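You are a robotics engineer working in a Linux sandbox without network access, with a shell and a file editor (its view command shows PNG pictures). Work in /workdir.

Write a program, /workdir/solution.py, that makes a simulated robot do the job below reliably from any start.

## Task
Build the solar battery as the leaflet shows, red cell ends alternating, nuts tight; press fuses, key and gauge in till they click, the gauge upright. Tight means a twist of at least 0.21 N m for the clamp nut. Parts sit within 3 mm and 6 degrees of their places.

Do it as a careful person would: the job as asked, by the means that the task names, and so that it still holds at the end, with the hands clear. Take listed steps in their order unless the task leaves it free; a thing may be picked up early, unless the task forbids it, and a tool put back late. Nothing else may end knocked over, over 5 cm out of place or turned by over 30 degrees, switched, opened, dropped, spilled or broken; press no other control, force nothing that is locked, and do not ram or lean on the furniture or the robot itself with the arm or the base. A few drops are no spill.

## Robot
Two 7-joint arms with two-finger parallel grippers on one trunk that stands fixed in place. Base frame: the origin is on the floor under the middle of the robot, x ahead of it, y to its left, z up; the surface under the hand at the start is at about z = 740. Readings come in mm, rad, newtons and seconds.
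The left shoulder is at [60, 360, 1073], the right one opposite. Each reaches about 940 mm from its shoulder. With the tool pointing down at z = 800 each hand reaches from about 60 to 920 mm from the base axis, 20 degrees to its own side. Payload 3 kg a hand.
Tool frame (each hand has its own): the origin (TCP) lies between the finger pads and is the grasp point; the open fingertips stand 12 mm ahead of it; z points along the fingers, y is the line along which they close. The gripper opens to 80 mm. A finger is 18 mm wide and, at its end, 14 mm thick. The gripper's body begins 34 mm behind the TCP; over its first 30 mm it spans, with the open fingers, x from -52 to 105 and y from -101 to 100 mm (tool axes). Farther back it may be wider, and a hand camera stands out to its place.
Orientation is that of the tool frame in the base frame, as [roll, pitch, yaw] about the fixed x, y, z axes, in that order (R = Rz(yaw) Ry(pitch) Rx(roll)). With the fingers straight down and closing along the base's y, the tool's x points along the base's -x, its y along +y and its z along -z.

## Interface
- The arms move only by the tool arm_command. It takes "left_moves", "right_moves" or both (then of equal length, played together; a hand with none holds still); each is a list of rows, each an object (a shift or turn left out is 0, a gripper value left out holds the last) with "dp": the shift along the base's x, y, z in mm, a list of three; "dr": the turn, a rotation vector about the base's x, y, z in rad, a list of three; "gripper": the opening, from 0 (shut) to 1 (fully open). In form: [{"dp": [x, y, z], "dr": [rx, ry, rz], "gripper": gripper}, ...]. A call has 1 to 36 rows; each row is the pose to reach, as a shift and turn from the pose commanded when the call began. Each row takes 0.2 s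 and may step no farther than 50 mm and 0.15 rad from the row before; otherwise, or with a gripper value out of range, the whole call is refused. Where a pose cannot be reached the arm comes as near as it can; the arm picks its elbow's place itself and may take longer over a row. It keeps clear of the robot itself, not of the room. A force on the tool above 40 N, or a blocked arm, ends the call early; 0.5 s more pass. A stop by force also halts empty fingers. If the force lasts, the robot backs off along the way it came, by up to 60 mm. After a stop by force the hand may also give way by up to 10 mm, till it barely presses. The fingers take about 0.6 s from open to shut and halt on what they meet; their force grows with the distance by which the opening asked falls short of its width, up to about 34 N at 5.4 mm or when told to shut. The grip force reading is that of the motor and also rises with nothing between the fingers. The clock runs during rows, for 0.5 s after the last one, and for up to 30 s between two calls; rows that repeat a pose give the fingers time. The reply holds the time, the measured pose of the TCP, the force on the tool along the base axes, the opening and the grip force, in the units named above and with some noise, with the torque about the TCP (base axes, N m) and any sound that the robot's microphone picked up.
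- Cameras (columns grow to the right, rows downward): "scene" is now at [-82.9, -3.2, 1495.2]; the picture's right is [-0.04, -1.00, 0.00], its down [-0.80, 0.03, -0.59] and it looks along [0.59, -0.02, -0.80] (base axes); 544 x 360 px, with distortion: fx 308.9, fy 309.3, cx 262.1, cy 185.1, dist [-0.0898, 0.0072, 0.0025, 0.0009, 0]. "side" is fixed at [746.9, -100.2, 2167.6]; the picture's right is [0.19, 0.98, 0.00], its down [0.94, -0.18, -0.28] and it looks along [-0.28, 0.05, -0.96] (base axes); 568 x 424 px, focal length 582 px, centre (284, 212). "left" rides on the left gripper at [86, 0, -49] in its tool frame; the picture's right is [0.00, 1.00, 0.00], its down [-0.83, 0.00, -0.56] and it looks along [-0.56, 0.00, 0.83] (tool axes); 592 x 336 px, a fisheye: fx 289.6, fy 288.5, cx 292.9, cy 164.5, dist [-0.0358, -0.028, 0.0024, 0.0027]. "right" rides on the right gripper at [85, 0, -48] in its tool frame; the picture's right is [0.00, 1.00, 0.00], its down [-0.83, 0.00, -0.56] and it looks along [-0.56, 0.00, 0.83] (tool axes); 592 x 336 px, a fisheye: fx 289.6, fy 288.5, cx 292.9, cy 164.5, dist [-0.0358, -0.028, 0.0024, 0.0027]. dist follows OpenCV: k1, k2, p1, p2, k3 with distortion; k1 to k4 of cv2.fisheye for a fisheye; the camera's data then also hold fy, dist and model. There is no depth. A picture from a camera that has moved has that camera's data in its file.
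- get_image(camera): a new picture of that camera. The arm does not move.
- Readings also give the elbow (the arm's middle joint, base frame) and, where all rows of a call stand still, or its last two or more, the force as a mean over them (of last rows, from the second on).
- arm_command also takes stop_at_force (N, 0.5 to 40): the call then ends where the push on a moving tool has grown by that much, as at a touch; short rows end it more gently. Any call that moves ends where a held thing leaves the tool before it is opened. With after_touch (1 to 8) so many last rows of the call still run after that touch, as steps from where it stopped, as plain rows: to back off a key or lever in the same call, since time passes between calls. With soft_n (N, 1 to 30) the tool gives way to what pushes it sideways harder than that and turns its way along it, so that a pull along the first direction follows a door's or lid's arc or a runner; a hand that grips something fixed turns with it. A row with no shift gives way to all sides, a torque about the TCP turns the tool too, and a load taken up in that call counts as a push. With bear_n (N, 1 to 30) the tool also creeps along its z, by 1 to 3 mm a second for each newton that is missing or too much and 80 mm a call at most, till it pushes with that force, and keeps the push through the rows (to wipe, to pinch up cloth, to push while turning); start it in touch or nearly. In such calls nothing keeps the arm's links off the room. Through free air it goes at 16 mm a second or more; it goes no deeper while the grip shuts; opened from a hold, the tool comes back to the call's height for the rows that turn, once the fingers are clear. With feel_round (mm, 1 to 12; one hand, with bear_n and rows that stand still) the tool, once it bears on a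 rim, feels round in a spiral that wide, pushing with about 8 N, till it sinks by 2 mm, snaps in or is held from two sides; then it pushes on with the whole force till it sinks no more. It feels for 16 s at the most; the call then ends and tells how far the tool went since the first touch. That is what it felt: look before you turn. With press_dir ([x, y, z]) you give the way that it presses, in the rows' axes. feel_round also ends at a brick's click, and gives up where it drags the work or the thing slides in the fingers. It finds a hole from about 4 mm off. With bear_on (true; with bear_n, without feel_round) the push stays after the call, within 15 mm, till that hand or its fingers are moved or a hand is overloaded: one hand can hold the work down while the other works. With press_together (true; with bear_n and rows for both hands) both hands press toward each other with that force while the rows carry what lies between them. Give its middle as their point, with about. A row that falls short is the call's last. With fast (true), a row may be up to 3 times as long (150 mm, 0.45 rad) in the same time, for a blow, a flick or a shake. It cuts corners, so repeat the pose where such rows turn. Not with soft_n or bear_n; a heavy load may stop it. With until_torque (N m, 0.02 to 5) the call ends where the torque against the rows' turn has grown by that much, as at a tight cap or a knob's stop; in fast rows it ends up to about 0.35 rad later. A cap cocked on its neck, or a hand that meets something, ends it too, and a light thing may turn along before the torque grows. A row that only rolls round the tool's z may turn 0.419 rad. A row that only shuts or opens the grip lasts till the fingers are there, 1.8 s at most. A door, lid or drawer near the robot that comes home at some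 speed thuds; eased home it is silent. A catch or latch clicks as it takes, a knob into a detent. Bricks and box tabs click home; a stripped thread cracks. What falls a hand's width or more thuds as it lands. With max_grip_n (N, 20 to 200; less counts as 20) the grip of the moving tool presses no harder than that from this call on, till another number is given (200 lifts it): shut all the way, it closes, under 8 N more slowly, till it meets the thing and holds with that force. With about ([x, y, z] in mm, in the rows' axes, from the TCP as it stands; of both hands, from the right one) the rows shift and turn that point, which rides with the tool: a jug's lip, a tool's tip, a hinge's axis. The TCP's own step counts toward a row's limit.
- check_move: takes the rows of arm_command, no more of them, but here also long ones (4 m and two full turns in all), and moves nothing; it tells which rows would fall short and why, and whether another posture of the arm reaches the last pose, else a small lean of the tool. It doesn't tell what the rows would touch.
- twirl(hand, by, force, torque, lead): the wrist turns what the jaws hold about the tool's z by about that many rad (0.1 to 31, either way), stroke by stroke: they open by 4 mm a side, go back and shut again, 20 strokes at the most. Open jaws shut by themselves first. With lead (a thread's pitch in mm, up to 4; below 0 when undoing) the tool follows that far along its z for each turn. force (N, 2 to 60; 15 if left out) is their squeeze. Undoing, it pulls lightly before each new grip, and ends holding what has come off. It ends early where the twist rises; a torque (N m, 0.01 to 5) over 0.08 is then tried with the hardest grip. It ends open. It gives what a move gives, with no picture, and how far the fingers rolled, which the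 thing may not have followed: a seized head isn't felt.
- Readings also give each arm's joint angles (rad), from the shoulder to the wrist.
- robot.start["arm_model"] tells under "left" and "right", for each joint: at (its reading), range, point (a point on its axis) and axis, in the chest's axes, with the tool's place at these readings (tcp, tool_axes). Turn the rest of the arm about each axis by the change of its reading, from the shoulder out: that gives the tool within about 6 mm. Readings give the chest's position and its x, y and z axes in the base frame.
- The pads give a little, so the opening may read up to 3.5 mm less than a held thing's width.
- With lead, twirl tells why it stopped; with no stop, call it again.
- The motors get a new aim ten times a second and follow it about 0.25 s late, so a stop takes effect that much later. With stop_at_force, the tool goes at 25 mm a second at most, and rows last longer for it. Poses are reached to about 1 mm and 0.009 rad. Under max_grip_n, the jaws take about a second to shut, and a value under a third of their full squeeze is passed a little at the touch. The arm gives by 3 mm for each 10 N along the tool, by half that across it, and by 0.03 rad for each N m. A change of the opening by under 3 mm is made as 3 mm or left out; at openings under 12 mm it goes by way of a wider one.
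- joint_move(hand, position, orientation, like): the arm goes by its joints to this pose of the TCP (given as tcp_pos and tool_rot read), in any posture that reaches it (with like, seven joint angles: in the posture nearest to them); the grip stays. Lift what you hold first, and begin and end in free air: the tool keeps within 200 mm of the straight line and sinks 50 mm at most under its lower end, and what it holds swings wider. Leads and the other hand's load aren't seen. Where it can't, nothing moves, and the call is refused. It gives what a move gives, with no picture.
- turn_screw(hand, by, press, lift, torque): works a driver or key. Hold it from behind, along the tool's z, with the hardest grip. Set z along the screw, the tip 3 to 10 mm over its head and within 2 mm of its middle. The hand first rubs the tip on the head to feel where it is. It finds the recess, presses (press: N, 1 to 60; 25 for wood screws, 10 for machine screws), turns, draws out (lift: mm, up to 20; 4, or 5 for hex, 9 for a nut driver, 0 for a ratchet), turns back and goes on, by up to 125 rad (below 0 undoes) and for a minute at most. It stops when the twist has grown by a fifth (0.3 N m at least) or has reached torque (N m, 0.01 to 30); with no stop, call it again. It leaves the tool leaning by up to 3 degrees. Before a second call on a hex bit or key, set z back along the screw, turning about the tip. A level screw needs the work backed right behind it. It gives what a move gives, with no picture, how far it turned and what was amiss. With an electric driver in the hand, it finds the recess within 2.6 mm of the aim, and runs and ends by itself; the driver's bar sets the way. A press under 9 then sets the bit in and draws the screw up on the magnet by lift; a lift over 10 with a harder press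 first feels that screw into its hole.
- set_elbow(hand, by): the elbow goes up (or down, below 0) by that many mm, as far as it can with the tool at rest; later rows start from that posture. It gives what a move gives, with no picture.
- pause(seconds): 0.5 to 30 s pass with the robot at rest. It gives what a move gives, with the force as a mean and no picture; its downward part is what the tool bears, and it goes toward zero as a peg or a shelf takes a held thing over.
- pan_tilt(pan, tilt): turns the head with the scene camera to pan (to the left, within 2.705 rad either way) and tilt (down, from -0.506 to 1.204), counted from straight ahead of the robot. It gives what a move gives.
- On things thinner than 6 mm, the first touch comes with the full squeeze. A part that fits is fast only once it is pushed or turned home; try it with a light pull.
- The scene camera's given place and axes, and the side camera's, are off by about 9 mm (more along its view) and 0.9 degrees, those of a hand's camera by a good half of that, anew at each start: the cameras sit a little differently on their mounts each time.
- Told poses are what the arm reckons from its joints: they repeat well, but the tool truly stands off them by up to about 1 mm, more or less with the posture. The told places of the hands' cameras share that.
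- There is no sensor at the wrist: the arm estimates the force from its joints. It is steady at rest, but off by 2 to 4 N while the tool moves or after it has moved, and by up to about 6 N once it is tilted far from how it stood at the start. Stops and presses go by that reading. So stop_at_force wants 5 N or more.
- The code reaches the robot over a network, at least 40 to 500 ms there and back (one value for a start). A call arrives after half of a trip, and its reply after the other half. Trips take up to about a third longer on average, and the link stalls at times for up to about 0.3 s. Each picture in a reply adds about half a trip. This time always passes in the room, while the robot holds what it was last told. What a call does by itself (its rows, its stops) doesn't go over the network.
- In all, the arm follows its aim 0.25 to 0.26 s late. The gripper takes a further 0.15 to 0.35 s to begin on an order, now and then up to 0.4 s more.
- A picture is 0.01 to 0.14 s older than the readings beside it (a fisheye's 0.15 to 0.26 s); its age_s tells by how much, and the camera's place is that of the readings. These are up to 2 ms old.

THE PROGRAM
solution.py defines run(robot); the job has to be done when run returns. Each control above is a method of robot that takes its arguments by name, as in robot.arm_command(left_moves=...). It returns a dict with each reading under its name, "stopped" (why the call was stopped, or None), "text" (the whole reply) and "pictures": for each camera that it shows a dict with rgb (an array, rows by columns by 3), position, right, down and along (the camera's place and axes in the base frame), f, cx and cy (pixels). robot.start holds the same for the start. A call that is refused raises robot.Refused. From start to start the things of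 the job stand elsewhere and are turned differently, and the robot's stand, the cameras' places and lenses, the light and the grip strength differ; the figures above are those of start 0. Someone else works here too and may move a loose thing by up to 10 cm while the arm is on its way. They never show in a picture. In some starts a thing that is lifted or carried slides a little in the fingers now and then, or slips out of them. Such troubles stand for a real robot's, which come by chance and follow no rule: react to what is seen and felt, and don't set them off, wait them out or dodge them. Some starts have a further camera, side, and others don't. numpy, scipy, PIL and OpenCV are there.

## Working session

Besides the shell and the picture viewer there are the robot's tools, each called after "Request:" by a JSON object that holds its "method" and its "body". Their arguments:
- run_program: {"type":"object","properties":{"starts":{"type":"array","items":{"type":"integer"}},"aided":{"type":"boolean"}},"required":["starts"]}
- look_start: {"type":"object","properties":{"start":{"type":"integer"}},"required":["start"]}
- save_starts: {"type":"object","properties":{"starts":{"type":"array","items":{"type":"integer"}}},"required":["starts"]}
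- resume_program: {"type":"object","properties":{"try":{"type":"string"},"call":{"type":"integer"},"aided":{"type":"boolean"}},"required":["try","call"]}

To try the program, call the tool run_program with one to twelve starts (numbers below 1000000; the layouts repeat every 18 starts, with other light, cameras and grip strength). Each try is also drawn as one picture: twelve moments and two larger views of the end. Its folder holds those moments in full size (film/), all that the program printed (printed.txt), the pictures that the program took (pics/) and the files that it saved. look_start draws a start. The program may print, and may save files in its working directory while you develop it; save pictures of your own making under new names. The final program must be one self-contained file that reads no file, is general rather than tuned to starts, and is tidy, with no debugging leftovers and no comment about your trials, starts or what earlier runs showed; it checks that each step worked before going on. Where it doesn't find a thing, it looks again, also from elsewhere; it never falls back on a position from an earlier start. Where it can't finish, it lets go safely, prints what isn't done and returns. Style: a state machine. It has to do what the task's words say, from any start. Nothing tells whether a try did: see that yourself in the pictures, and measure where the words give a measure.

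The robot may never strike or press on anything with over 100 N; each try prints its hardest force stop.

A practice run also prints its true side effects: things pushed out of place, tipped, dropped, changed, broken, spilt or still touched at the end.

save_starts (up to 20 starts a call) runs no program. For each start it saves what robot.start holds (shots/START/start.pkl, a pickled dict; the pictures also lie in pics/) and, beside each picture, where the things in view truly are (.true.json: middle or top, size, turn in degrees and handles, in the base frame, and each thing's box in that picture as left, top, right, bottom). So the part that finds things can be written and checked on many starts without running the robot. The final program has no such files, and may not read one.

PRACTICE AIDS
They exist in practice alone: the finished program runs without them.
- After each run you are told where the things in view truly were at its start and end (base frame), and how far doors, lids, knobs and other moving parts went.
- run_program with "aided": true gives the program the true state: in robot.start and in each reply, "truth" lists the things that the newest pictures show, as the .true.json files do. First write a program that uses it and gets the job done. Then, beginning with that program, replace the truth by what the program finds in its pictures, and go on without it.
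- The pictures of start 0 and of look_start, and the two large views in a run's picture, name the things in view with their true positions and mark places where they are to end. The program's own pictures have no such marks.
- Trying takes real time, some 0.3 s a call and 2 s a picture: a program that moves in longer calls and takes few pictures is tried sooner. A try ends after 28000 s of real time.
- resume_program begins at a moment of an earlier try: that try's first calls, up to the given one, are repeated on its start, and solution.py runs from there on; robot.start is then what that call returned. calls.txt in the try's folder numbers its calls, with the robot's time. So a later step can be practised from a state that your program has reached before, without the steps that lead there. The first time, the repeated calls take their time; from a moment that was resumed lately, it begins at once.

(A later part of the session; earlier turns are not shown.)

```bash
cd /workdir && ls -la . src && cat src/a_geometry.py src/b_models.py
```

```text
.:
total 124
drwxr-xr-x  8 agent agent  4096 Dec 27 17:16 .
drwxr-xr-x 22 root  root   4096 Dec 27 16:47 ..
-rw-r--r--  1 agent agent  2303 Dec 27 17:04 base.py
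-rw-r--r--  1 agent agent   213 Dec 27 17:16 build.py
-rw-r--r--  1 agent agent  1334 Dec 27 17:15 dev.py
-rw-r--r--  1 agent agent   819 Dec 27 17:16 devrun.py
-rw-r--r--  1 agent agent  1789 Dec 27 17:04 ex1.py
-rw-r--r--  1 agent agent  1381 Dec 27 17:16 ex2.py
-rw-r--r--  1 agent agent  4192 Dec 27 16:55 geo.py
drwxr-xr-x  2 agent agent  4096 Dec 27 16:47 pics
drwxr-xr-x  9 agent agent  4096 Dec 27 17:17 runs
-rw-r--r--  1 agent agent  2226 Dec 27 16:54 sfm.py
drwxr-xr-x 20 agent agent  4096 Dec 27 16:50 shots
-rw-r--r--  1 agent agent 41253 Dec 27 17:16 solution.py
drwxr-xr-x  2 agent agent  4096 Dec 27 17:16 src
drwxr-xr-x  3 agent agent  4096 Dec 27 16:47 start0
-rw-r--r--  1 agent agent   535 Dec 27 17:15 t1.py
drwxr-xr-x  2 agent agent  4096 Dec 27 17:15 tmp
-rw-r--r--  1 agent agent   333 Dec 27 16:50 up.py

src:
total 56
drwxr-xr-x 2 agent agent  4096 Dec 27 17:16 .
drwxr-xr-x 8 agent agent  4096 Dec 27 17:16 ..
-rw-r--r-- 1 agent agent  2373 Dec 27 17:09 a_geometry.py
-rw-r--r-- 1 agent agent 13233 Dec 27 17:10 b_models.py
-rw-r--r-- 1 agent agent  2564 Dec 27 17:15 c_hand.py
-rw-r--r-- 1 agent agent 15048 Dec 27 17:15 d_vision.py
-rw-r--r-- 1 agent agent  5835 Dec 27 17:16 e_arm.py
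"""Builds the solar battery of the leaflet with two arms and their hand cameras.

Every thing is known by a model of boxes and cylinders. Colour finds a thing, its edges give its pose, and the same
models keep the hands clear. A state machine takes the parts in the leaflet's order and checks each one.
Lengths are in mm, angles in rad; a pose is a 4 x 4 matrix in the robot's base frame.
"""
import itertools
import math
from dataclasses import dataclass, field

import cv2
import numpy as np
from scipy import ndimage
from scipy.spatial import ConvexHull
from scipy.spatial.transform import Rotation

TABLE_Z = 740.0
PI = math.pi
X, Y, Z = np.eye(3)
DOWN = np.diag([-1.0, 1.0, -1.0])


# ---------------------------------------------------------------- geometry

def rot(vector):
    return cv2.Rodrigues(np.asarray(vector, float))[0]


def rotvec(matrix):
    return Rotation.from_matrix(matrix[:3, :3]).as_rotvec()


def pose(place=(0, 0, 0), axes=None):
    T = np.eye(4)
    T[:3, 3] = place
    if axes is not None:
        T[:3, :3] = axes
    return T


def inv(T):
    return pose(-T[:3, :3].T @ T[:3, 3], T[:3, :3].T)


def apply(T, points):
    return np.asarray(points, float) @ T[:3, :3].T + T[:3, 3]


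def shifted(T, by):
    return pose(T[:3, 3] + by, T[:3, :3])


def turned(T, by, about):
    R = rot(by)
    return pose(about + R @ (T[:3, 3] - about), R @ T[:3, :3])


def length(v):
    return np.sqrt(np.sum(np.square(v), axis=-1))


def unit(v):
    v = np.asarray(v, float)
    return v / np.maximum(length(v), 1e-9)[..., None]


def angle(a, b):
    return math.acos(float(np.clip(unit(a) @ unit(b), -1, 1)))


def wrap(a):
    return (a + PI) % (2 * PI) - PI


def swing(a, b):
    """The smallest turn that takes direction a to direction b."""
    return unit(np.cross(a, b)) * angle(a, b)


def heading(T):
    return math.atan2(T[1, 0], T[0, 0])


def spread(low, high, step):
    """The middles of the pieces, each about a step long, between low and high."""
    n = max(1, round((high - low) / step))
    return low + (np.arange(n) + 0.5) * (high - low) / n


def fenced(low, high, step):
    """Points at most a step apart from low to high, both included."""
    return np.linspace(low, high, max(1, math.ceil((high - low) / step)) + 1)


def lattice(*axes):
    return np.stack(np.meshgrid(*axes, indexing="ij"), -1).reshape(-1, len(axes))


# ---------------------------------------------------------------- shapes

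class Box:
    def __init__(self, x, y, z, colour=None):
        self.low, self.high = np.array([x, y, z], float).T
        self.middle, self.half = (self.low + self.high) / 2, (self.high - self.low) / 2
        self.colour = colour

    def distance(self, points):
        d = np.abs(points - self.middle) - self.half
        return length(np.maximum(d, 0)) + np.minimum(d.max(-1), 0)

    def span(self, start, way):
        """Where the lines start + t * way enter and leave."""
        way = np.where(np.abs(way) < 1e-9, 1e-9, way)
        a, b = (self.low - start) / way, (self.high - start) / way
        return np.minimum(a, b).max(-1), np.maximum(a, b).min(-1)

    def faces(self, step, spacing=spread):
        """Points on the surface, their normals and the area that each stands for."""
        for k, side in itertools.product(range(3), (-1, 1)):
            if self.half[k] == 0 and side < 0:
                continue
            axes = [spacing(lo, hi, step) for lo, hi in zip(self.low, self.high)]
            axes[k] = [self.middle[k] + side * self.half[k]]
            points = lattice(*axes)
            area = 4 * np.prod(np.delete(self.half, k))
            if area > 0:
                yield points, np.tile(np.eye(3)[k] * side, (len(points), 1)), area / len(points)

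    def edges(self, step):
        """Points on the edges, their tangents and the normals of the two faces that meet there."""
        flat = self.half[2] == 0
        for k, si, sj in itertools.product(range(3), (-1, 1), (-1, 1)):
            i, j = [n for n in range(3) if n != k]
            if self.half[k] < 1.5 or (flat and sj < 0):
                continue
            along = spread(self.low[k] + 0.7, self.high[k] - 0.7, step)
            points = np.tile(self.middle, (len(along), 1))
            points[:, k] = along
            points[:, i] += si * self.half[i]
            points[:, j] += sj * self.half[j]
            e = np.eye(3)
            yield [points] + [np.tile(v, (len(along), 1)) for v in (e[k], Z if flat else e[i] * si, e[j] * sj)]


class Cylinder:
    """Its axis is along z."""

    def __init__(self, diameter, z, colour=None, at=(0, 0)):
        self.radius, self.colour = diameter / 2, colour
        self.low = np.array([at[0] - self.radius, at[1] - self.radius, z[0]], float)
        self.high = np.array([at[0] + self.radius, at[1] + self.radius, z[1]], float)
        self.middle, self.half = (self.low + self.high) / 2, (self.high - self.low) / 2

    def distance(self, points):
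        q = points - self.middle
        d = np.stack([length(q[..., :2]) - self.radius, np.abs(q[..., 2]) - self.half[2]], -1)
        return length(np.maximum(d, 0)) + np.minimum(d.max(-1), 0)

    def span(self, start, way):
        q = start - self.middle
        a = np.maximum(np.sum(way[..., :2] ** 2, -1), 1e-9)
        b = np.sum(q[..., :2] * way[..., :2], -1)
        square = b * b - a * (np.sum(q[..., :2] ** 2, -1) - self.radius ** 2)
        root = np.sqrt(np.maximum(square, 0))
        rise = np.where(np.abs(way[..., 2]) < 1e-9, 1e-9, way[..., 2])
        lo, hi = (-self.half[2] - q[..., 2]) / rise, (self.half[2] - q[..., 2]) / rise
        enter = np.maximum((-b - root) / a, np.minimum(lo, hi))
        leave = np.minimum((-b + root) / a, np.maximum(lo, hi))
        return enter, np.where(square > 0, leave, -np.inf)

    def ring(self, radius, step):
        a = np.arange(n := max(8, round(2 * PI * radius / step))) * 2 * PI / n
        return np.stack([np.cos(a), np.sin(a), 0 * a], -1)

    def faces(self, step, spacing=spread):
        if self.half[2] > 0:
            out, rise = self.ring(self.radius, step), spacing(-self.half[2], self.half[2], step)
            points = (self.middle + out * self.radius + rise[:, None, None] * Z).reshape(-1, 3)
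            yield points, np.tile(out, (len(rise), 1)), 4 * PI * self.radius * self.half[2] / len(points)
        disc = lattice(*[spread(-self.radius, self.radius, min(step, self.radius))] * 2, [0])
        disc = disc[length(disc) < self.radius]
        for side in (1, -1) if self.half[2] > 0 else (1,):
            normals = np.tile(Z * side, (len(disc), 1))
            yield self.middle + disc + normals * self.half[2], normals, PI * self.radius ** 2 / len(disc)

    def edges(self, step):
        out = self.ring(self.radius, step)
        for side in (1, -1) if self.half[2] > 0 else (1,):
            cap = np.tile(Z * side, (len(out), 1))
            points = self.middle + out * self.radius + cap * self.half[2]
            yield [points, np.cross(Z, out), out if self.half[2] > 0 else cap, cap]

    def outline(self, eye, step):
        """The two lines along which the mantle is seen edge-on from the eye."""
        toward = (eye - self.middle) * [1, 1, 0]
        rise = spread(0.7 - self.half[2], self.half[2] - 0.7, step)
        if self.half[2] < 1.5 or length(toward) < 1.2 * self.radius:
            return
        for side in (-1, 1):
            out = rot(Z * side * math.acos(self.radius / length(toward))) @ unit(toward)
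            yield self.middle + out * self.radius + rise[:, None] * Z, np.tile(Z, (len(rise), 1)), out


def box(sx, sy, z, colour=None, at=(0, 0)):
    return Box((at[0] - sx / 2, at[0] + sx / 2), (at[1] - sy / 2, at[1] + sy / 2), z, colour)


def patch(sx, sy, z, colour, at=(0, 0)):
    return box(sx, sy, (z, z), colour, at)


def spot(diameter, z, colour, at=(0, 0)):
    return Cylinder(diameter, (z, z), colour, at)


@dataclass
class Grip:
    """A way to hold a part: the pads close along an axis on a point, and the fingers come from a range of sides."""
    point: tuple
    closing: np.ndarray
    width: float
    approach: np.ndarray
    leans: tuple = (0,)
    cost: float = 0.0


class Shape:
    """A rigid thing, upright as in the leaflet, with its origin under its middle.

    marks are flat patches and holes on faces that look up. rests are the turns in which it can lie, the usual one
    first. folds is the number of turns about z that leave it alike, 0 for a round thing.
    """

    def __init__(self, name, solids, marks=(), step=2.5, folds=1, rests=((0, 0, 0),), grips=()):
        self.name, self.solids, self.marks, self.step = name, solids, marks, step
        self.folds, self.rests, self.grips = folds, [rot(r) for r in rests], grips
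        self.low, self.high = np.min([s.low for s in solids], 0), np.max([s.high for s in solids], 0)
        self.middle, self.radius = (self.low + self.high) / 2, length(self.high - self.low) / 2
        self.colour = max(solids, key=lambda s: np.prod(s.half)).colour
        self.hull = np.vstack([p for s in solids for p, _, _ in s.faces(max(4, step), fenced)])
        self.hull = self.hull[self.distance(self.hull) > -0.1]

        edges = [np.vstack(c) for c in zip(*(e for s in (*solids, *marks) for e in s.edges(step)))]
        bare = self.distance(edges[0] + 0.3 * (edges[2] + edges[3])) > 0.1
        self.edge, self.tangent, self.face_a, self.face_b = (c[bare] for c in edges)

        skin = []
        for solid in (*solids, *marks):
            for points, normals, area in solid.faces(1.2 * step):
                keep = self.distance(points + 0.3 * normals) > 0.1
                for mark in marks[marks.index(solid) + 1:] if solid in marks else marks:
                    keep &= mark.distance(points) > 0.05
                if solid.colour and keep.any():
                    n = keep.sum()
                    skin.append((points[keep], normals[keep], np.full(n, area), np.full(n, COLOURS.index(solid.colour))))
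        self.skin, self.normal, self.area, self.paint = (np.concatenate(c) for c in zip(*skin))

    def distance(self, points):
        return np.min([s.distance(points) for s in self.solids], 0)

    def hides(self, points, eye):
        """Which points (in the shape's frame) it hides from the eye."""
        way, hidden = eye - points, np.zeros(len(points), bool)
        for solid in self.solids:
            enter, leave = solid.span(points, way)
            hidden |= (leave > np.maximum(enter, 0)) & (enter < 1)
        return hidden

    def contours(self, eye):
        """The points on edges and outlines that the eye sees, and their tangents, in the shape's frame."""
        look = unit(eye - self.edge)
        a, b = np.sum(look * self.face_a, 1), np.sum(look * self.face_b, 1)
        facing = np.maximum(a, b) > 0.12
        points, tangents = [self.edge[facing]], [self.tangent[facing]]
        lifted = [(self.edge + 0.3 * (self.face_a + self.face_b))[facing]]
        for solid in self.solids:
            if isinstance(solid, Cylinder):
                for line, along, out in solid.outline(eye, self.step):
                    points.append(line)
                    tangents.append(along)
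                    lifted.append(line + 0.3 * out)
        seen = ~self.hides(np.vstack(lifted), eye)
        return np.vstack(points)[seen], np.vstack(tangents)[seen]

    def twins(self):
        """The turns about z that leave the shape alike; a round one gets a selection."""
        n = self.folds or 24
        return [pose(axes=rot(Z * 2 * PI * k / n)) for k in range(n)]


# ---------------------------------------------------------------- the things of the job

COLOURS = ["table", "red", "orange", "yellow", "lime", "blue", "wood", "black", "grey", "white"]

DECK, FLOOR, SHOULDER = 32.0, 5.0, 135.0
SOCKET_X = -80.0
FUSE_Y = {"red": 98.0, "blue": 52.0, "yellow": 6.0}
KEY_Y, GAUGE_Y = -46.0, -100.0
POCKET_Y, SLOT_Y, ROD_Y = (66.0, 22.0, -22.0, -66.0), (44.0, 0.0, -44.0), (110.0, -110.0)
POST_X, WASHER_TOP = 15.0, 107.0

CASE = Shape("case", [
    Box((-113, -37), (-125, 125), (5, DECK), "grey"), Box((-37, 37), (-125, 125), (5, 40), "grey"),
    Box((-116, 40), (-128, 128), (0, 5)),
    *[Cylinder(14, (40, SHOULDER), at=(0, y)) for y in ROD_Y],
    *[Cylinder(8, (SHOULDER, 162), at=(0, y)) for y in ROD_Y]], [
    *[patch(53.6, 28.6, 40, "black", (0, y)) for y in POCKET_Y],
    *[patch(59.4, 9.4, 40, "black", (0, y)) for y in SLOT_Y],
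    *[patch(4, 23, DECK, "black", (SOCKET_X, y)) for y in FUSE_Y.values()],
    *[patch(13, 40, DECK, colour, (SOCKET_X - 23, y)) for colour, y in FUSE_Y.items()],
    spot(12.8, DECK, "black", (SOCKET_X, KEY_Y)), spot(30.8, DECK, "black", (SOCKET_X, GAUGE_Y))], step=5)
BLOCK = Shape("wooden block", [box(50, 200, (0, 22), "wood")], step=5, folds=2)
RACK = Shape("rack", [box(80, 140, (0, 20), "wood")], step=5, folds=2)
LEAFLET = Shape("leaflet", [box(300, 420, (0, 4), "white")], step=10, rests=[(0, -PI / 3, 0)])

FUSES = {colour: Shape(
    colour + " fuse", [box(9, 29, (12, 34), colour), box(2, 8, (0, 12), at=(0, 7)), box(2, 8, (0, 12), at=(0, -7))],
    step=2, folds=2, rests=[(0, PI / 2, 0), (PI / 2, 0, 0), (PI, 0, 0)]) for colour in FUSE_Y}
KEY = Shape(
    "key", [box(10, 34, (19, 37), "red"), Cylinder(22, (16, 19), "red"), Cylinder(12, (0, 16), "red")],
    step=2, folds=2, rests=[(0, 1.89, 0), (PI / 2, 0, 0), (PI, 0, 0)])
GAUGE = Shape(
    "gauge", [Cylinder(38, (14, 26), "black"), Cylinder(30, (0, 14), "black")], [spot(33, 26, "white")],
    folds=0, rests=[(0, 0, 0), (PI, 0, 0), (0, PI / 2, 0)])
INSULATOR = Shape(
    "insulating plate", [box(58, 8, (0, 75), "lime")], step=4, folds=2, rests=[(0, 0, 0), (PI / 2, 0, 0)])
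CELL = Shape(
    "cell", [box(52, 27, (0, 105), "blue"),
             *[Cylinder(14, (105, WASHER_TOP), at=(x, 0)) for x in (-POST_X, POST_X)],
             *[Cylinder(6, (WASHER_TOP, 117), at=(x, 0)) for x in (-POST_X, POST_X)]],
    [patch(26, 27, 105, "red", (-13, 0)), patch(26, 27, 105, "black", (13, 0))], step=3.5,
    rests=[(0, 0, 0), (PI / 2, 0, 0), (-PI / 2, 0, 0), (0, PI / 2, 0), (0, -PI / 2, 0)])
LINK = Shape(
    "link", [box(14, 18, (3, 19), "orange"), box(15, 62, (0, 3), "orange")],
    [spot(8.2, 3, None, (0, y)) for y in (-22, 22)], step=2, folds=2,
    rests=[(0, 0, 0), (0, PI / 2, 0), (0, PI, 0)])
TERMINALS = {colour: Shape(
    colour + " terminal", [Cylinder(18, (0, 17), colour), Cylinder(12, (17, 35), colour), Cylinder(8, (35, 42))],
    step=2, folds=0, rests=[(0, 0, 0), (0, PI / 2, 0)]) for colour in ("red", "black")}
PRESSURE_PLATE = Shape(
    "pressure plate", [box(54, 248, (0, 12), "white")],
    [*[spot(9.6, 12, None, (0, y)) for y in ROD_Y], *[spot(15, 12, None, (-POST_X, y)) for y in (66, -66)],
     patch(16, 16, 12, "red", (8, 66)), patch(16, 16, 12, "black", (8, -66))], step=4)
NUT = Shape(
    "nut", [Cylinder(30, (4, 17), "black"), Cylinder(18, (0, 4))], [spot(8.8, 17, "black")],
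    step=2, folds=0, rests=[(0, 0, 0), (PI, 0, 0), (0, PI / 2, 0)])


@dataclass(eq=False)
class Thing:
    shape: Shape
    T: np.ndarray
    fitted: bool = False
    quality: float = 0.0

    @property
    def middle(self):
        return apply(self.T, self.shape.middle)

    def hides(self, points, eye):
        way = eye - points
        t = np.clip(np.sum((self.middle - points) * way, 1) / np.sum(way * way, 1), 0, 1)
        near = length(points + t[:, None] * way - self.middle) < self.shape.radius
        if near.any():
            back = inv(self.T)
            near[near] = self.shape.hides(apply(back, points[near]), apply(back, eye))
        return near
```

```bash
cd /workdir && cat src/c_hand.py src/d_vision.py
```

```text
# ---------------------------------------------------------------- the hand's own shape, in its tool frame

CAMERA_PLACE, CAMERA_PITCH = np.array([85.5, 0.0, -48.5]), 0.597
CAMERA_AXIS = np.array([-math.sin(CAMERA_PITCH), 0.0, math.cos(CAMERA_PITCH)])
FINGERTIP, FULL_OPENING = 12.0, 80.0


class Hull:
    """A convex piece of the hand, given by cross sections (z, x from, x to, y from, y to)."""

    def __init__(self, *sections):
        self.corners = np.array([(x, y, z) for z, x0, x1, y0, y1 in sections for x in (x0, x1) for y in (y0, y1)], float)
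        self.planes = np.unique(ConvexHull(self.corners).equations.round(5), axis=0)
        self.low, self.high = self.corners.min(0), self.corners.max(0)
        rings = self.corners.reshape(-1, 4, 3)
        pairs = [(r[i], r[j]) for r in rings for i, j in ((0, 1), (1, 3), (3, 2), (2, 0))]
        pairs += [(a[i], b[i]) for a, b in zip(rings, rings[1:]) for i in range(4)]
        self.wire = np.vstack([np.linspace(a, b, int(length(a - b) / 5) + 2) for a, b in pairs])

    def distance(self, points):
        return (points @ self.planes[:, :3].T + self.planes[:, 3]).max(-1)

    def hides(self, points, eye, margin):
        height = self.planes[:, :3] @ eye + self.planes[:, 3] - margin
        slope = (points - eye) @ self.planes[:, :3].T
        t = -height / np.where(np.abs(slope) < 1e-9, 1e-9, slope)
        enter, leave = np.where(slope < 0, t, 0).max(1), np.where(slope >= 0, t, 1).min(1)
        return enter < np.minimum(leave, 1)


FINGERS = {side: [Hull(*[(z, -x, x, side * y0, side * y1) for z, x, y0, y1 in piece]) for piece in (
    [(FINGERTIP, 8.5, 0, 13), (-6, 9.5, 0, 13.5)],
    [(-6, 9.5, 6, 13.5), (-23, 10.5, 11, 24.5), (-34, 10.5, 11, 24.5)])] for side in (-1, 1)}
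PALM = Hull((-33, -11, 11, -91, 91), (-48, -15, 15, -102, 102), (-72, -21, 21, -104, 104), (-97, -22, 22, -92, 92))
BODY = [PALM,
        Hull((-41, -53, -28, -18, 18), (-86, -53, -28, -18, 18)),
        Hull((-44, 86, 95, -14, 14), (-59, 69, 106, -14, 14), (-76, 72, 90, -14, 14)),
        Hull((-60, 68, 80, -6, 6), (-82, 20, 30, -6, 6), (-94, 20, 34, -6, 6), (-72, 70, 82, -6, 6)),
        Hull((-76, -34, 34, -34, 34), (-100, -46, 46, -46, 46), (-112, -46, 46, -46, 46)),
        Hull((-112, -76, 76, -76, 76), (-260, -100, 100, -100, 100))]


def hand_pieces(opening):
    """The hand's hulls, each with its shift: the four of the fingers first."""
    return ([(hull, Y * side * opening / 2) for side, hulls in FINGERS.items() for hull in hulls]
            + [(hull, np.zeros(3)) for hull in BODY])


# ---------------------------------------------------------------- pictures

def ramp(value, zero, one):
    return np.clip((value - zero) / (one - zero), 0, 1)


def band(value, a, b, c, d):
    return ramp(value, a, b) * ramp(value, d, c)


class Lens:
    """What is learnt about one camera: how it truly sits on its mount, and how it shows the table's green."""

    def __init__(self):
        self.mount = np.zeros(6)
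        self.greens = []

    def balance(self, rgb):
        hue, saturation, value = cv2.split(cv2.cvtColor(rgb, cv2.COLOR_RGB2HSV))
        table = (hue > 38) & (hue < 80) & (saturation > 35) & (value > 30) & (value < 215)
        if table.mean() > 0.08 or not self.greens:
            self.greens.append(np.median(rgb[table], 0) if table.any() else np.array([92.0, 110.0, 84.0]))
        cast = np.median([g / g[1] for g in self.greens], 0)
        return np.array([0.835, 1.0, 0.765]) / cast * 110 / np.median([g[1] for g in self.greens])


class View:
    """A picture and the camera that took it. hands are the (pose, opening) of the hands that may hide things."""

    def __init__(self, picture, lens, hands=()):
        self.lens, self.hands = lens, hands
        self.image = (picture["rgb"] * lens.balance(picture["rgb"])).astype(np.float32)
        u, _, vt = np.linalg.svd(np.array([picture["right"], picture["down"], picture["along"]], float).T)
        self.told = pose(picture["position"], u @ vt)
        self.focal = np.array([picture["f"], picture.get("fy", picture["f"])], float)
        self.centre = np.array([picture["cx"], picture["cy"]], float)
        self.dist = np.array(picture.get("dist", np.zeros(5)), float)
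        self.fisheye = picture.get("model") == "fisheye"
        self._colours = None

    @property
    def T(self):
        return self.told @ pose(self.lens.mount[:3], rot(self.lens.mount[3:]))

    @property
    def eye(self):
        return apply(self.told, self.lens.mount[:3])

    def project(self, points):
        """Pixels of the points; those outside the lens's field fall far outside the picture."""
        q = apply(inv(self.T), points)
        k, radius = self.dist, length(q[..., :2])
        off_axis = np.arctan2(radius, q[..., 2])
        if self.fisheye:
            t2 = off_axis ** 2
            bent = off_axis * (1 + t2 * (k[0] + t2 * (k[1] + t2 * (k[2] + t2 * k[3]))))
            m = q[..., :2] * (bent / np.maximum(radius, 1e-9))[..., None]
        else:
            x, y = (q[..., i] / np.maximum(q[..., 2], 1) for i in (0, 1))
            r2 = x * x + y * y
            g = 1 + r2 * (k[0] + r2 * (k[1] + r2 * k[4]))
            m = np.stack([x * g + 2 * k[2] * x * y + k[3] * (r2 + 2 * x * x),
                          y * g + k[2] * (r2 + 2 * y * y) + 2 * k[3] * x * y], -1)
        return np.where((off_axis < 0.98)[..., None], m * self.focal + self.centre, -1000.0)

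    def slopes(self, points):
        """The points' pixels, and how these change per mm along each base axis."""
        pixels = self.project(points + np.vstack([np.zeros(3), 0.01 * np.eye(3)])[:, None])
        return pixels[0], np.moveaxis(pixels[1:] - pixels[0], 0, -1) / 0.01

    def inside(self, pixels, border=3):
        rows, columns = self.image.shape[:2]
        return np.all((pixels > border) & (pixels < [columns - 1 - border, rows - 1 - border]), -1)

    def sees(self, points, things=(), margin=1.5):
        """Which points are in the picture and hidden neither by a hand nor by one of the things."""
        seen, eye = self.inside(self.project(points)), self.eye
        for T, opening in self.hands:
            local, own_eye = apply(inv(T), points), apply(inv(T), eye)
            pieces = hand_pieces(opening)
            for hull, shift in pieces[:5] if length(own_eye - CAMERA_PLACE) < 30 else pieces:
                seen[seen] = ~hull.hides(local[seen] - shift, own_eye - shift, margin)
        for thing in things:
            seen[seen] = ~thing.hides(points[seen], eye)
        return seen

    @property
    def colours(self):
        """For each pixel, how well it fits each of COLOURS, from 0 to 255."""
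        if self._colours is None:
            rgb = cv2.GaussianBlur(self.image, (0, 0), 0.7)
            hue = (cv2.cvtColor(rgb, cv2.COLOR_RGB2HSV)[..., 0] + 60) % 360 - 60
            value = rgb.max(-1)
            depth = (value - rgb.min(-1)) / (value + 10)
            green = (rgb[..., 1] - (rgb[..., 0] + rgb[..., 2]) / 2) / (value + 10)
            plain = ramp(depth, 0.3, 0.2) * ramp(green, 0.11, 0.06)
            self._colours = (255 * np.stack([
                band(hue, 68, 82, 165, 185) * ramp(green, 0.06, 0.11),
                band(hue, -35, -22, 9, 15) * ramp(depth, 0.22, 0.36),
                band(hue, 9, 15, 36, 44) * ramp(depth, 0.4, 0.54),
                band(hue, 32, 39, 54, 60) * ramp(depth, 0.38, 0.52),
                band(hue, 47, 54, 72, 82) * ramp(depth, 0.3, 0.42),
                band(hue, 180, 195, 240, 255) * ramp(depth, 0.26, 0.4),
                band(hue, 8, 15, 38, 48) * band(depth, 0.18, 0.28, 0.58, 0.7),
                plain * ramp(value, 95, 70),
                plain * band(value, 25, 45, 150, 185),
                plain * ramp(value, 95, 135)])).astype(np.uint8)
        return self._colours

    def likeness(self, pixels, paints):
        """How well the pixels fit the colours of these numbers, from 0 to 1."""
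        _, rows, columns = self.colours.shape
        u = np.clip(np.rint(pixels[..., 0]).astype(int), 0, columns - 1)
        v = np.clip(np.rint(pixels[..., 1]).astype(int), 0, rows - 1)
        return self.colours[paints, v, u] / 255.0

    def sample(self, pixels):
        flat = pixels.reshape(len(pixels), -1, 2).astype(np.float32)
        colours = cv2.remap(self.image, flat, None, cv2.INTER_CUBIC, borderMode=cv2.BORDER_REPLICATE)
        return colours.reshape(*pixels.shape[:-1], 3)


# ---------------------------------------------------------------- poses from edges

@dataclass
class Edges:
    """A model's edge points in one view: how far off the picture's edges lie, in pixels across each edge."""
    points: np.ndarray
    slope: np.ndarray
    offset: np.ndarray
    trust: np.ndarray


def find_edges(view, shape, T, others, reach):
    """Looks up to reach pixels to both sides of each edge point that the view should show."""
    local, tangents = shape.contours(apply(inv(T), view.eye))
    points = apply(T, local)
    seen = view.sees(points + 0.5 * unit(view.eye - points), others)
    points, tangents = points[seen], tangents[seen] @ T[:3, :3].T
    pixels, slopes = view.slopes(points)
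    along = np.einsum("nij,nj->ni", slopes, tangents)
    keep = (length(along) > 0.25 * np.abs(slopes).max((1, 2), initial=0)) & (np.abs(slopes).max((1, 2), initial=0) < 20)
    if keep.sum() < 3:
        return Edges(np.zeros((0, 3)), np.zeros((0, 3)), np.zeros(0), np.zeros(0))
    points, pixels, slopes, along = points[keep], pixels[keep], slopes[keep], unit(along[keep])
    across = along[:, ::-1] * [1, -1]
    steps = np.arange(-round(2 * reach) - 3, round(2 * reach) + 4) / 2
    grid = (pixels[:, None, None] + steps[:, None, None] * across[:, None, None]
            + np.array([-1.0, 0.0, 1.0])[:, None] * along[:, None, None])
    profile = ndimage.gaussian_filter1d(view.sample(grid).mean(2), 0.8, axis=1, mode="nearest")
    change = length(profile[:, 2:] - profile[:, :-2])
    before, here, after, steps = change[:, :-2], change[:, 1:-1], change[:, 2:], steps[2:-2]
    contrast = here / (25 + 0.25 * profile[:, 2:-2].mean(-1))
    merit = np.sqrt(contrast) * np.exp(-0.5 * (steps / (0.8 * reach)) ** 2) * ((here >= before) & (here > after))
    pick = np.arange(len(points)), merit.argmax(1)
    bend = np.minimum(before[pick] - 2 * here[pick] + after[pick], -1e-6)
    offset = steps[pick[1]] + 0.5 * np.clip(0.5 * (before[pick] - after[pick]) / bend, -0.5, 0.5)
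    trust = ramp(contrast[pick], 0.06, 0.35) * (merit[pick] > 0)
    return Edges(points, np.einsum("ni,nij->nj", across, slopes), offset, trust)


def weights(edges, reach):
    return edges.trust / (1 + (edges.offset / (0.3 * reach)) ** 2) ** 2


@dataclass
class Leeway:
    """How far a pose may be from what was expected: shifts along and turns about some axes."""
    shift: tuple
    turn: tuple
    axes: np.ndarray = field(default_factory=lambda: np.eye(3))

    def stiffness(self):
        frame = np.kron(np.eye(2), self.axes)
        return frame @ np.diag(1 / np.square([*self.shift, *self.turn])) @ frame.T


STANDING = Leeway((30, 30, 0.15), (0.001, 0.001, 0.5))
LOOSE = Leeway((10, 10, 4), (0.2, 0.2, 0.3))


def pose_rows(edges, middle):
    return np.hstack([edges.slope, np.cross(edges.points - middle, edges.slope)])


def pose_error(shape, T, expected):
    return np.r_[apply(T, shape.middle) - apply(expected, shape.middle), rotvec(T @ inv(expected))]


def nudged(shape, T, step):
    return shifted(turned(T, step[3:], apply(T, shape.middle)), step[:3])


def fit(shape, expected, views, leeway, others=(), reaches=(5, 4, 3, 2, 2, 1.5, 1.5)):
    """The pose near the expected one at which the shape's edges lie best on those in the views."""
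    T, stiffness = expected, leeway.stiffness()
    for reach in reaches:
        normal, pull = stiffness.copy(), -stiffness @ pose_error(shape, T, expected)
        for view in views:
            edges = find_edges(view, shape, T, others, reach)
            rows = pose_rows(edges, apply(T, shape.middle))
            weighted = rows.T * weights(edges, reach)
            normal += weighted @ rows
            pull += weighted @ edges.offset
        T = nudged(shape, T, np.linalg.solve(normal, pull))
    return T


def edge_match(shape, T, views, others=()):
    """The share of the shape's edge points in sight that lie on an edge of the picture, and their number."""
    found = [find_edges(view, shape, T, others, 2) for view in views]
    hits = np.concatenate([e.trust * np.exp(-0.5 * (e.offset / 0.7) ** 2) for e in found])
    return hits.sum() / max(len(hits), 1), len(hits)


def calibrate(lens, views, things, reaches):
    """Fits a camera's mount together with the standing things that its views show."""
    starts, n = [thing.T for thing in things], len(things)
    mount_stiffness = np.diag(1 / np.square([8, 8, 15, 0.02, 0.02, 0.02]))
    for reach in reaches:
        normal, pull = np.zeros((6 * n + 6, 6 * n + 6)), np.zeros(6 * n + 6)
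        normal[:6, :6], pull[:6] = mount_stiffness, -mount_stiffness @ lens.mount
        for k, (thing, start) in enumerate(zip(things, starts)):
            own = np.arange(6 * k + 6, 6 * k + 12)
            stiffness = Leeway((30, 30, 0.5), (0.001, 0.001, 0.5)).stiffness()
            normal[np.ix_(own, own)] += stiffness
            pull[own] -= stiffness @ pose_error(thing.shape, thing.T, start)
            for view in views:
                edges = find_edges(view, thing.shape, thing.T, [t for t in things if t is not thing], reach)
                of_mount = -pose_rows(edges, view.eye) @ np.kron(np.eye(2), view.told[:3, :3])
                rows, used = np.hstack([of_mount, pose_rows(edges, thing.middle)]), np.r_[0:6, own]
                weighted = rows.T * weights(edges, reach)
                normal[np.ix_(used, used)] += weighted @ rows
                pull[used] += weighted @ edges.offset
        step = np.linalg.solve(normal, pull)
        lens.mount = lens.mount + step[:6]
        for k, thing in enumerate(things):
            thing.T = nudged(thing.shape, thing.T, step[6 * k + 6:6 * k + 12])


# ---------------------------------------------------------------- poses from colour

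def colour_match(shape, T, views, others=(), shifts=np.zeros((1, 3)), most=260):
    """For each shift of the pose: the pixels that have the shape's colours, and the pixels that it covers."""
    good, covered = np.zeros(len(shifts)), 0.0
    for view in views:
        eye = apply(inv(T), view.eye)
        facing = np.sum(unit(eye - shape.skin) * shape.normal, 1)
        k = np.flatnonzero(facing > 0.1)
        stride = max(1, len(k) / most)
        k = k[np.unique((np.arange(len(k) / stride) * 0.61803 % 1 * len(k)).astype(int))] if stride > 1 else k
        k = k[~shape.hides(shape.skin[k] + 0.3 * shape.normal[k], eye)]
        points = apply(T, shape.skin[k] + 0.3 * shape.normal[k])
        seen = view.sees(points, others)
        if seen.any():
            k, points = k[seen], points[seen]
            pixels, slopes = view.slopes(points)
            area = stride * shape.area[k] * facing[k] * (view.focal[0] / length(points - view.eye)) ** 2
            good += view.likeness(pixels + np.einsum("nij,sj->sni", slopes, shifts), shape.paint[k]) @ area
            covered += area.sum()
    return good, covered


def resting(shape, axes, at, level):
    """The pose in which the shape, turned so, lies on a level with its middle over a point."""
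    T = pose(axes=axes)
    return shifted(T, [*(at[:2] - apply(T, shape.middle)[:2]), level - apply(T, shape.hull)[:, 2].min()])


def placements(shape, rest, at, level, views, others, radius, turns):
    """The shape in one of its rests at each turn about the vertical, shifted to where its colours fit best."""
    stride = max(radius / 5, 1.5)
    shifts = lattice(*[np.arange(-radius, radius + 0.1, stride)] * 2, [0])
    found = []
    for turn in turns:
        T = resting(shape, rot(Z * turn) @ rest, at, level)
        good, covered = colour_match(shape, T, views, others, shifts)
        found.append((2 * good.max() - covered, shifted(T, shifts[good.argmax()])))
    return found


def find_case(view):
    """The case's rough pose, from its grey deck and dark pockets amid the table; None if the view doesn't show it."""
    grid = lattice(np.arange(200, 950, 5.0), np.arange(-500, 550, 5.0), [TABLE_Z + 36])
    pixels = view.project(grid)
    maps = {c: (view.likeness(pixels, COLOURS.index(c)) * view.inside(pixels)).reshape(150, -1)
            for c in ("table", "grey", "black")}
    maps["pocket"], maps["around"] = maps["black"] * (1 - maps["grey"] / 2), 1 - np.maximum(maps["grey"], maps["black"])
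    around = lattice(*[np.arange(-200, 201, 5.0)] * 2, [0])
    guesses = []
    for turn in np.arange(-0.8, 0.81, 0.08):
        x, y, _ = (around @ rot(Z * turn)).T
        body = (np.abs(x + 38) < 75) & (np.abs(y) < 125)
        pockets = (np.abs(x) < 27) & (np.abs(y) < 80)
        zones = {"grey": body & ~pockets, "pocket": pockets, "around": ~body & (np.abs(x + 45) < 110) & (np.abs(y) < 150)}
        score = np.prod([cv2.filter2D(maps[c], -1, zone.reshape(81, 81) / zone.sum()) for c, zone in zones.items()], 0)
        guesses.append((score.max(), pose([*grid[score.argmax(), :2], TABLE_Z], rot(Z * turn))))
    guesses.sort(key=lambda guess: -guess[0])
    poses = [fit(CASE, T, [view], STANDING, reaches=(5, 4, 3, 3, 2, 2)) for _, T in guesses[:5]]
    matches = [edge_match(CASE, T, [view]) for T in poses]
    (match, count), T = max(zip(matches, poses), key=lambda pair: pair[0])
    return T if match > 0.5 and count > 300 else None
```

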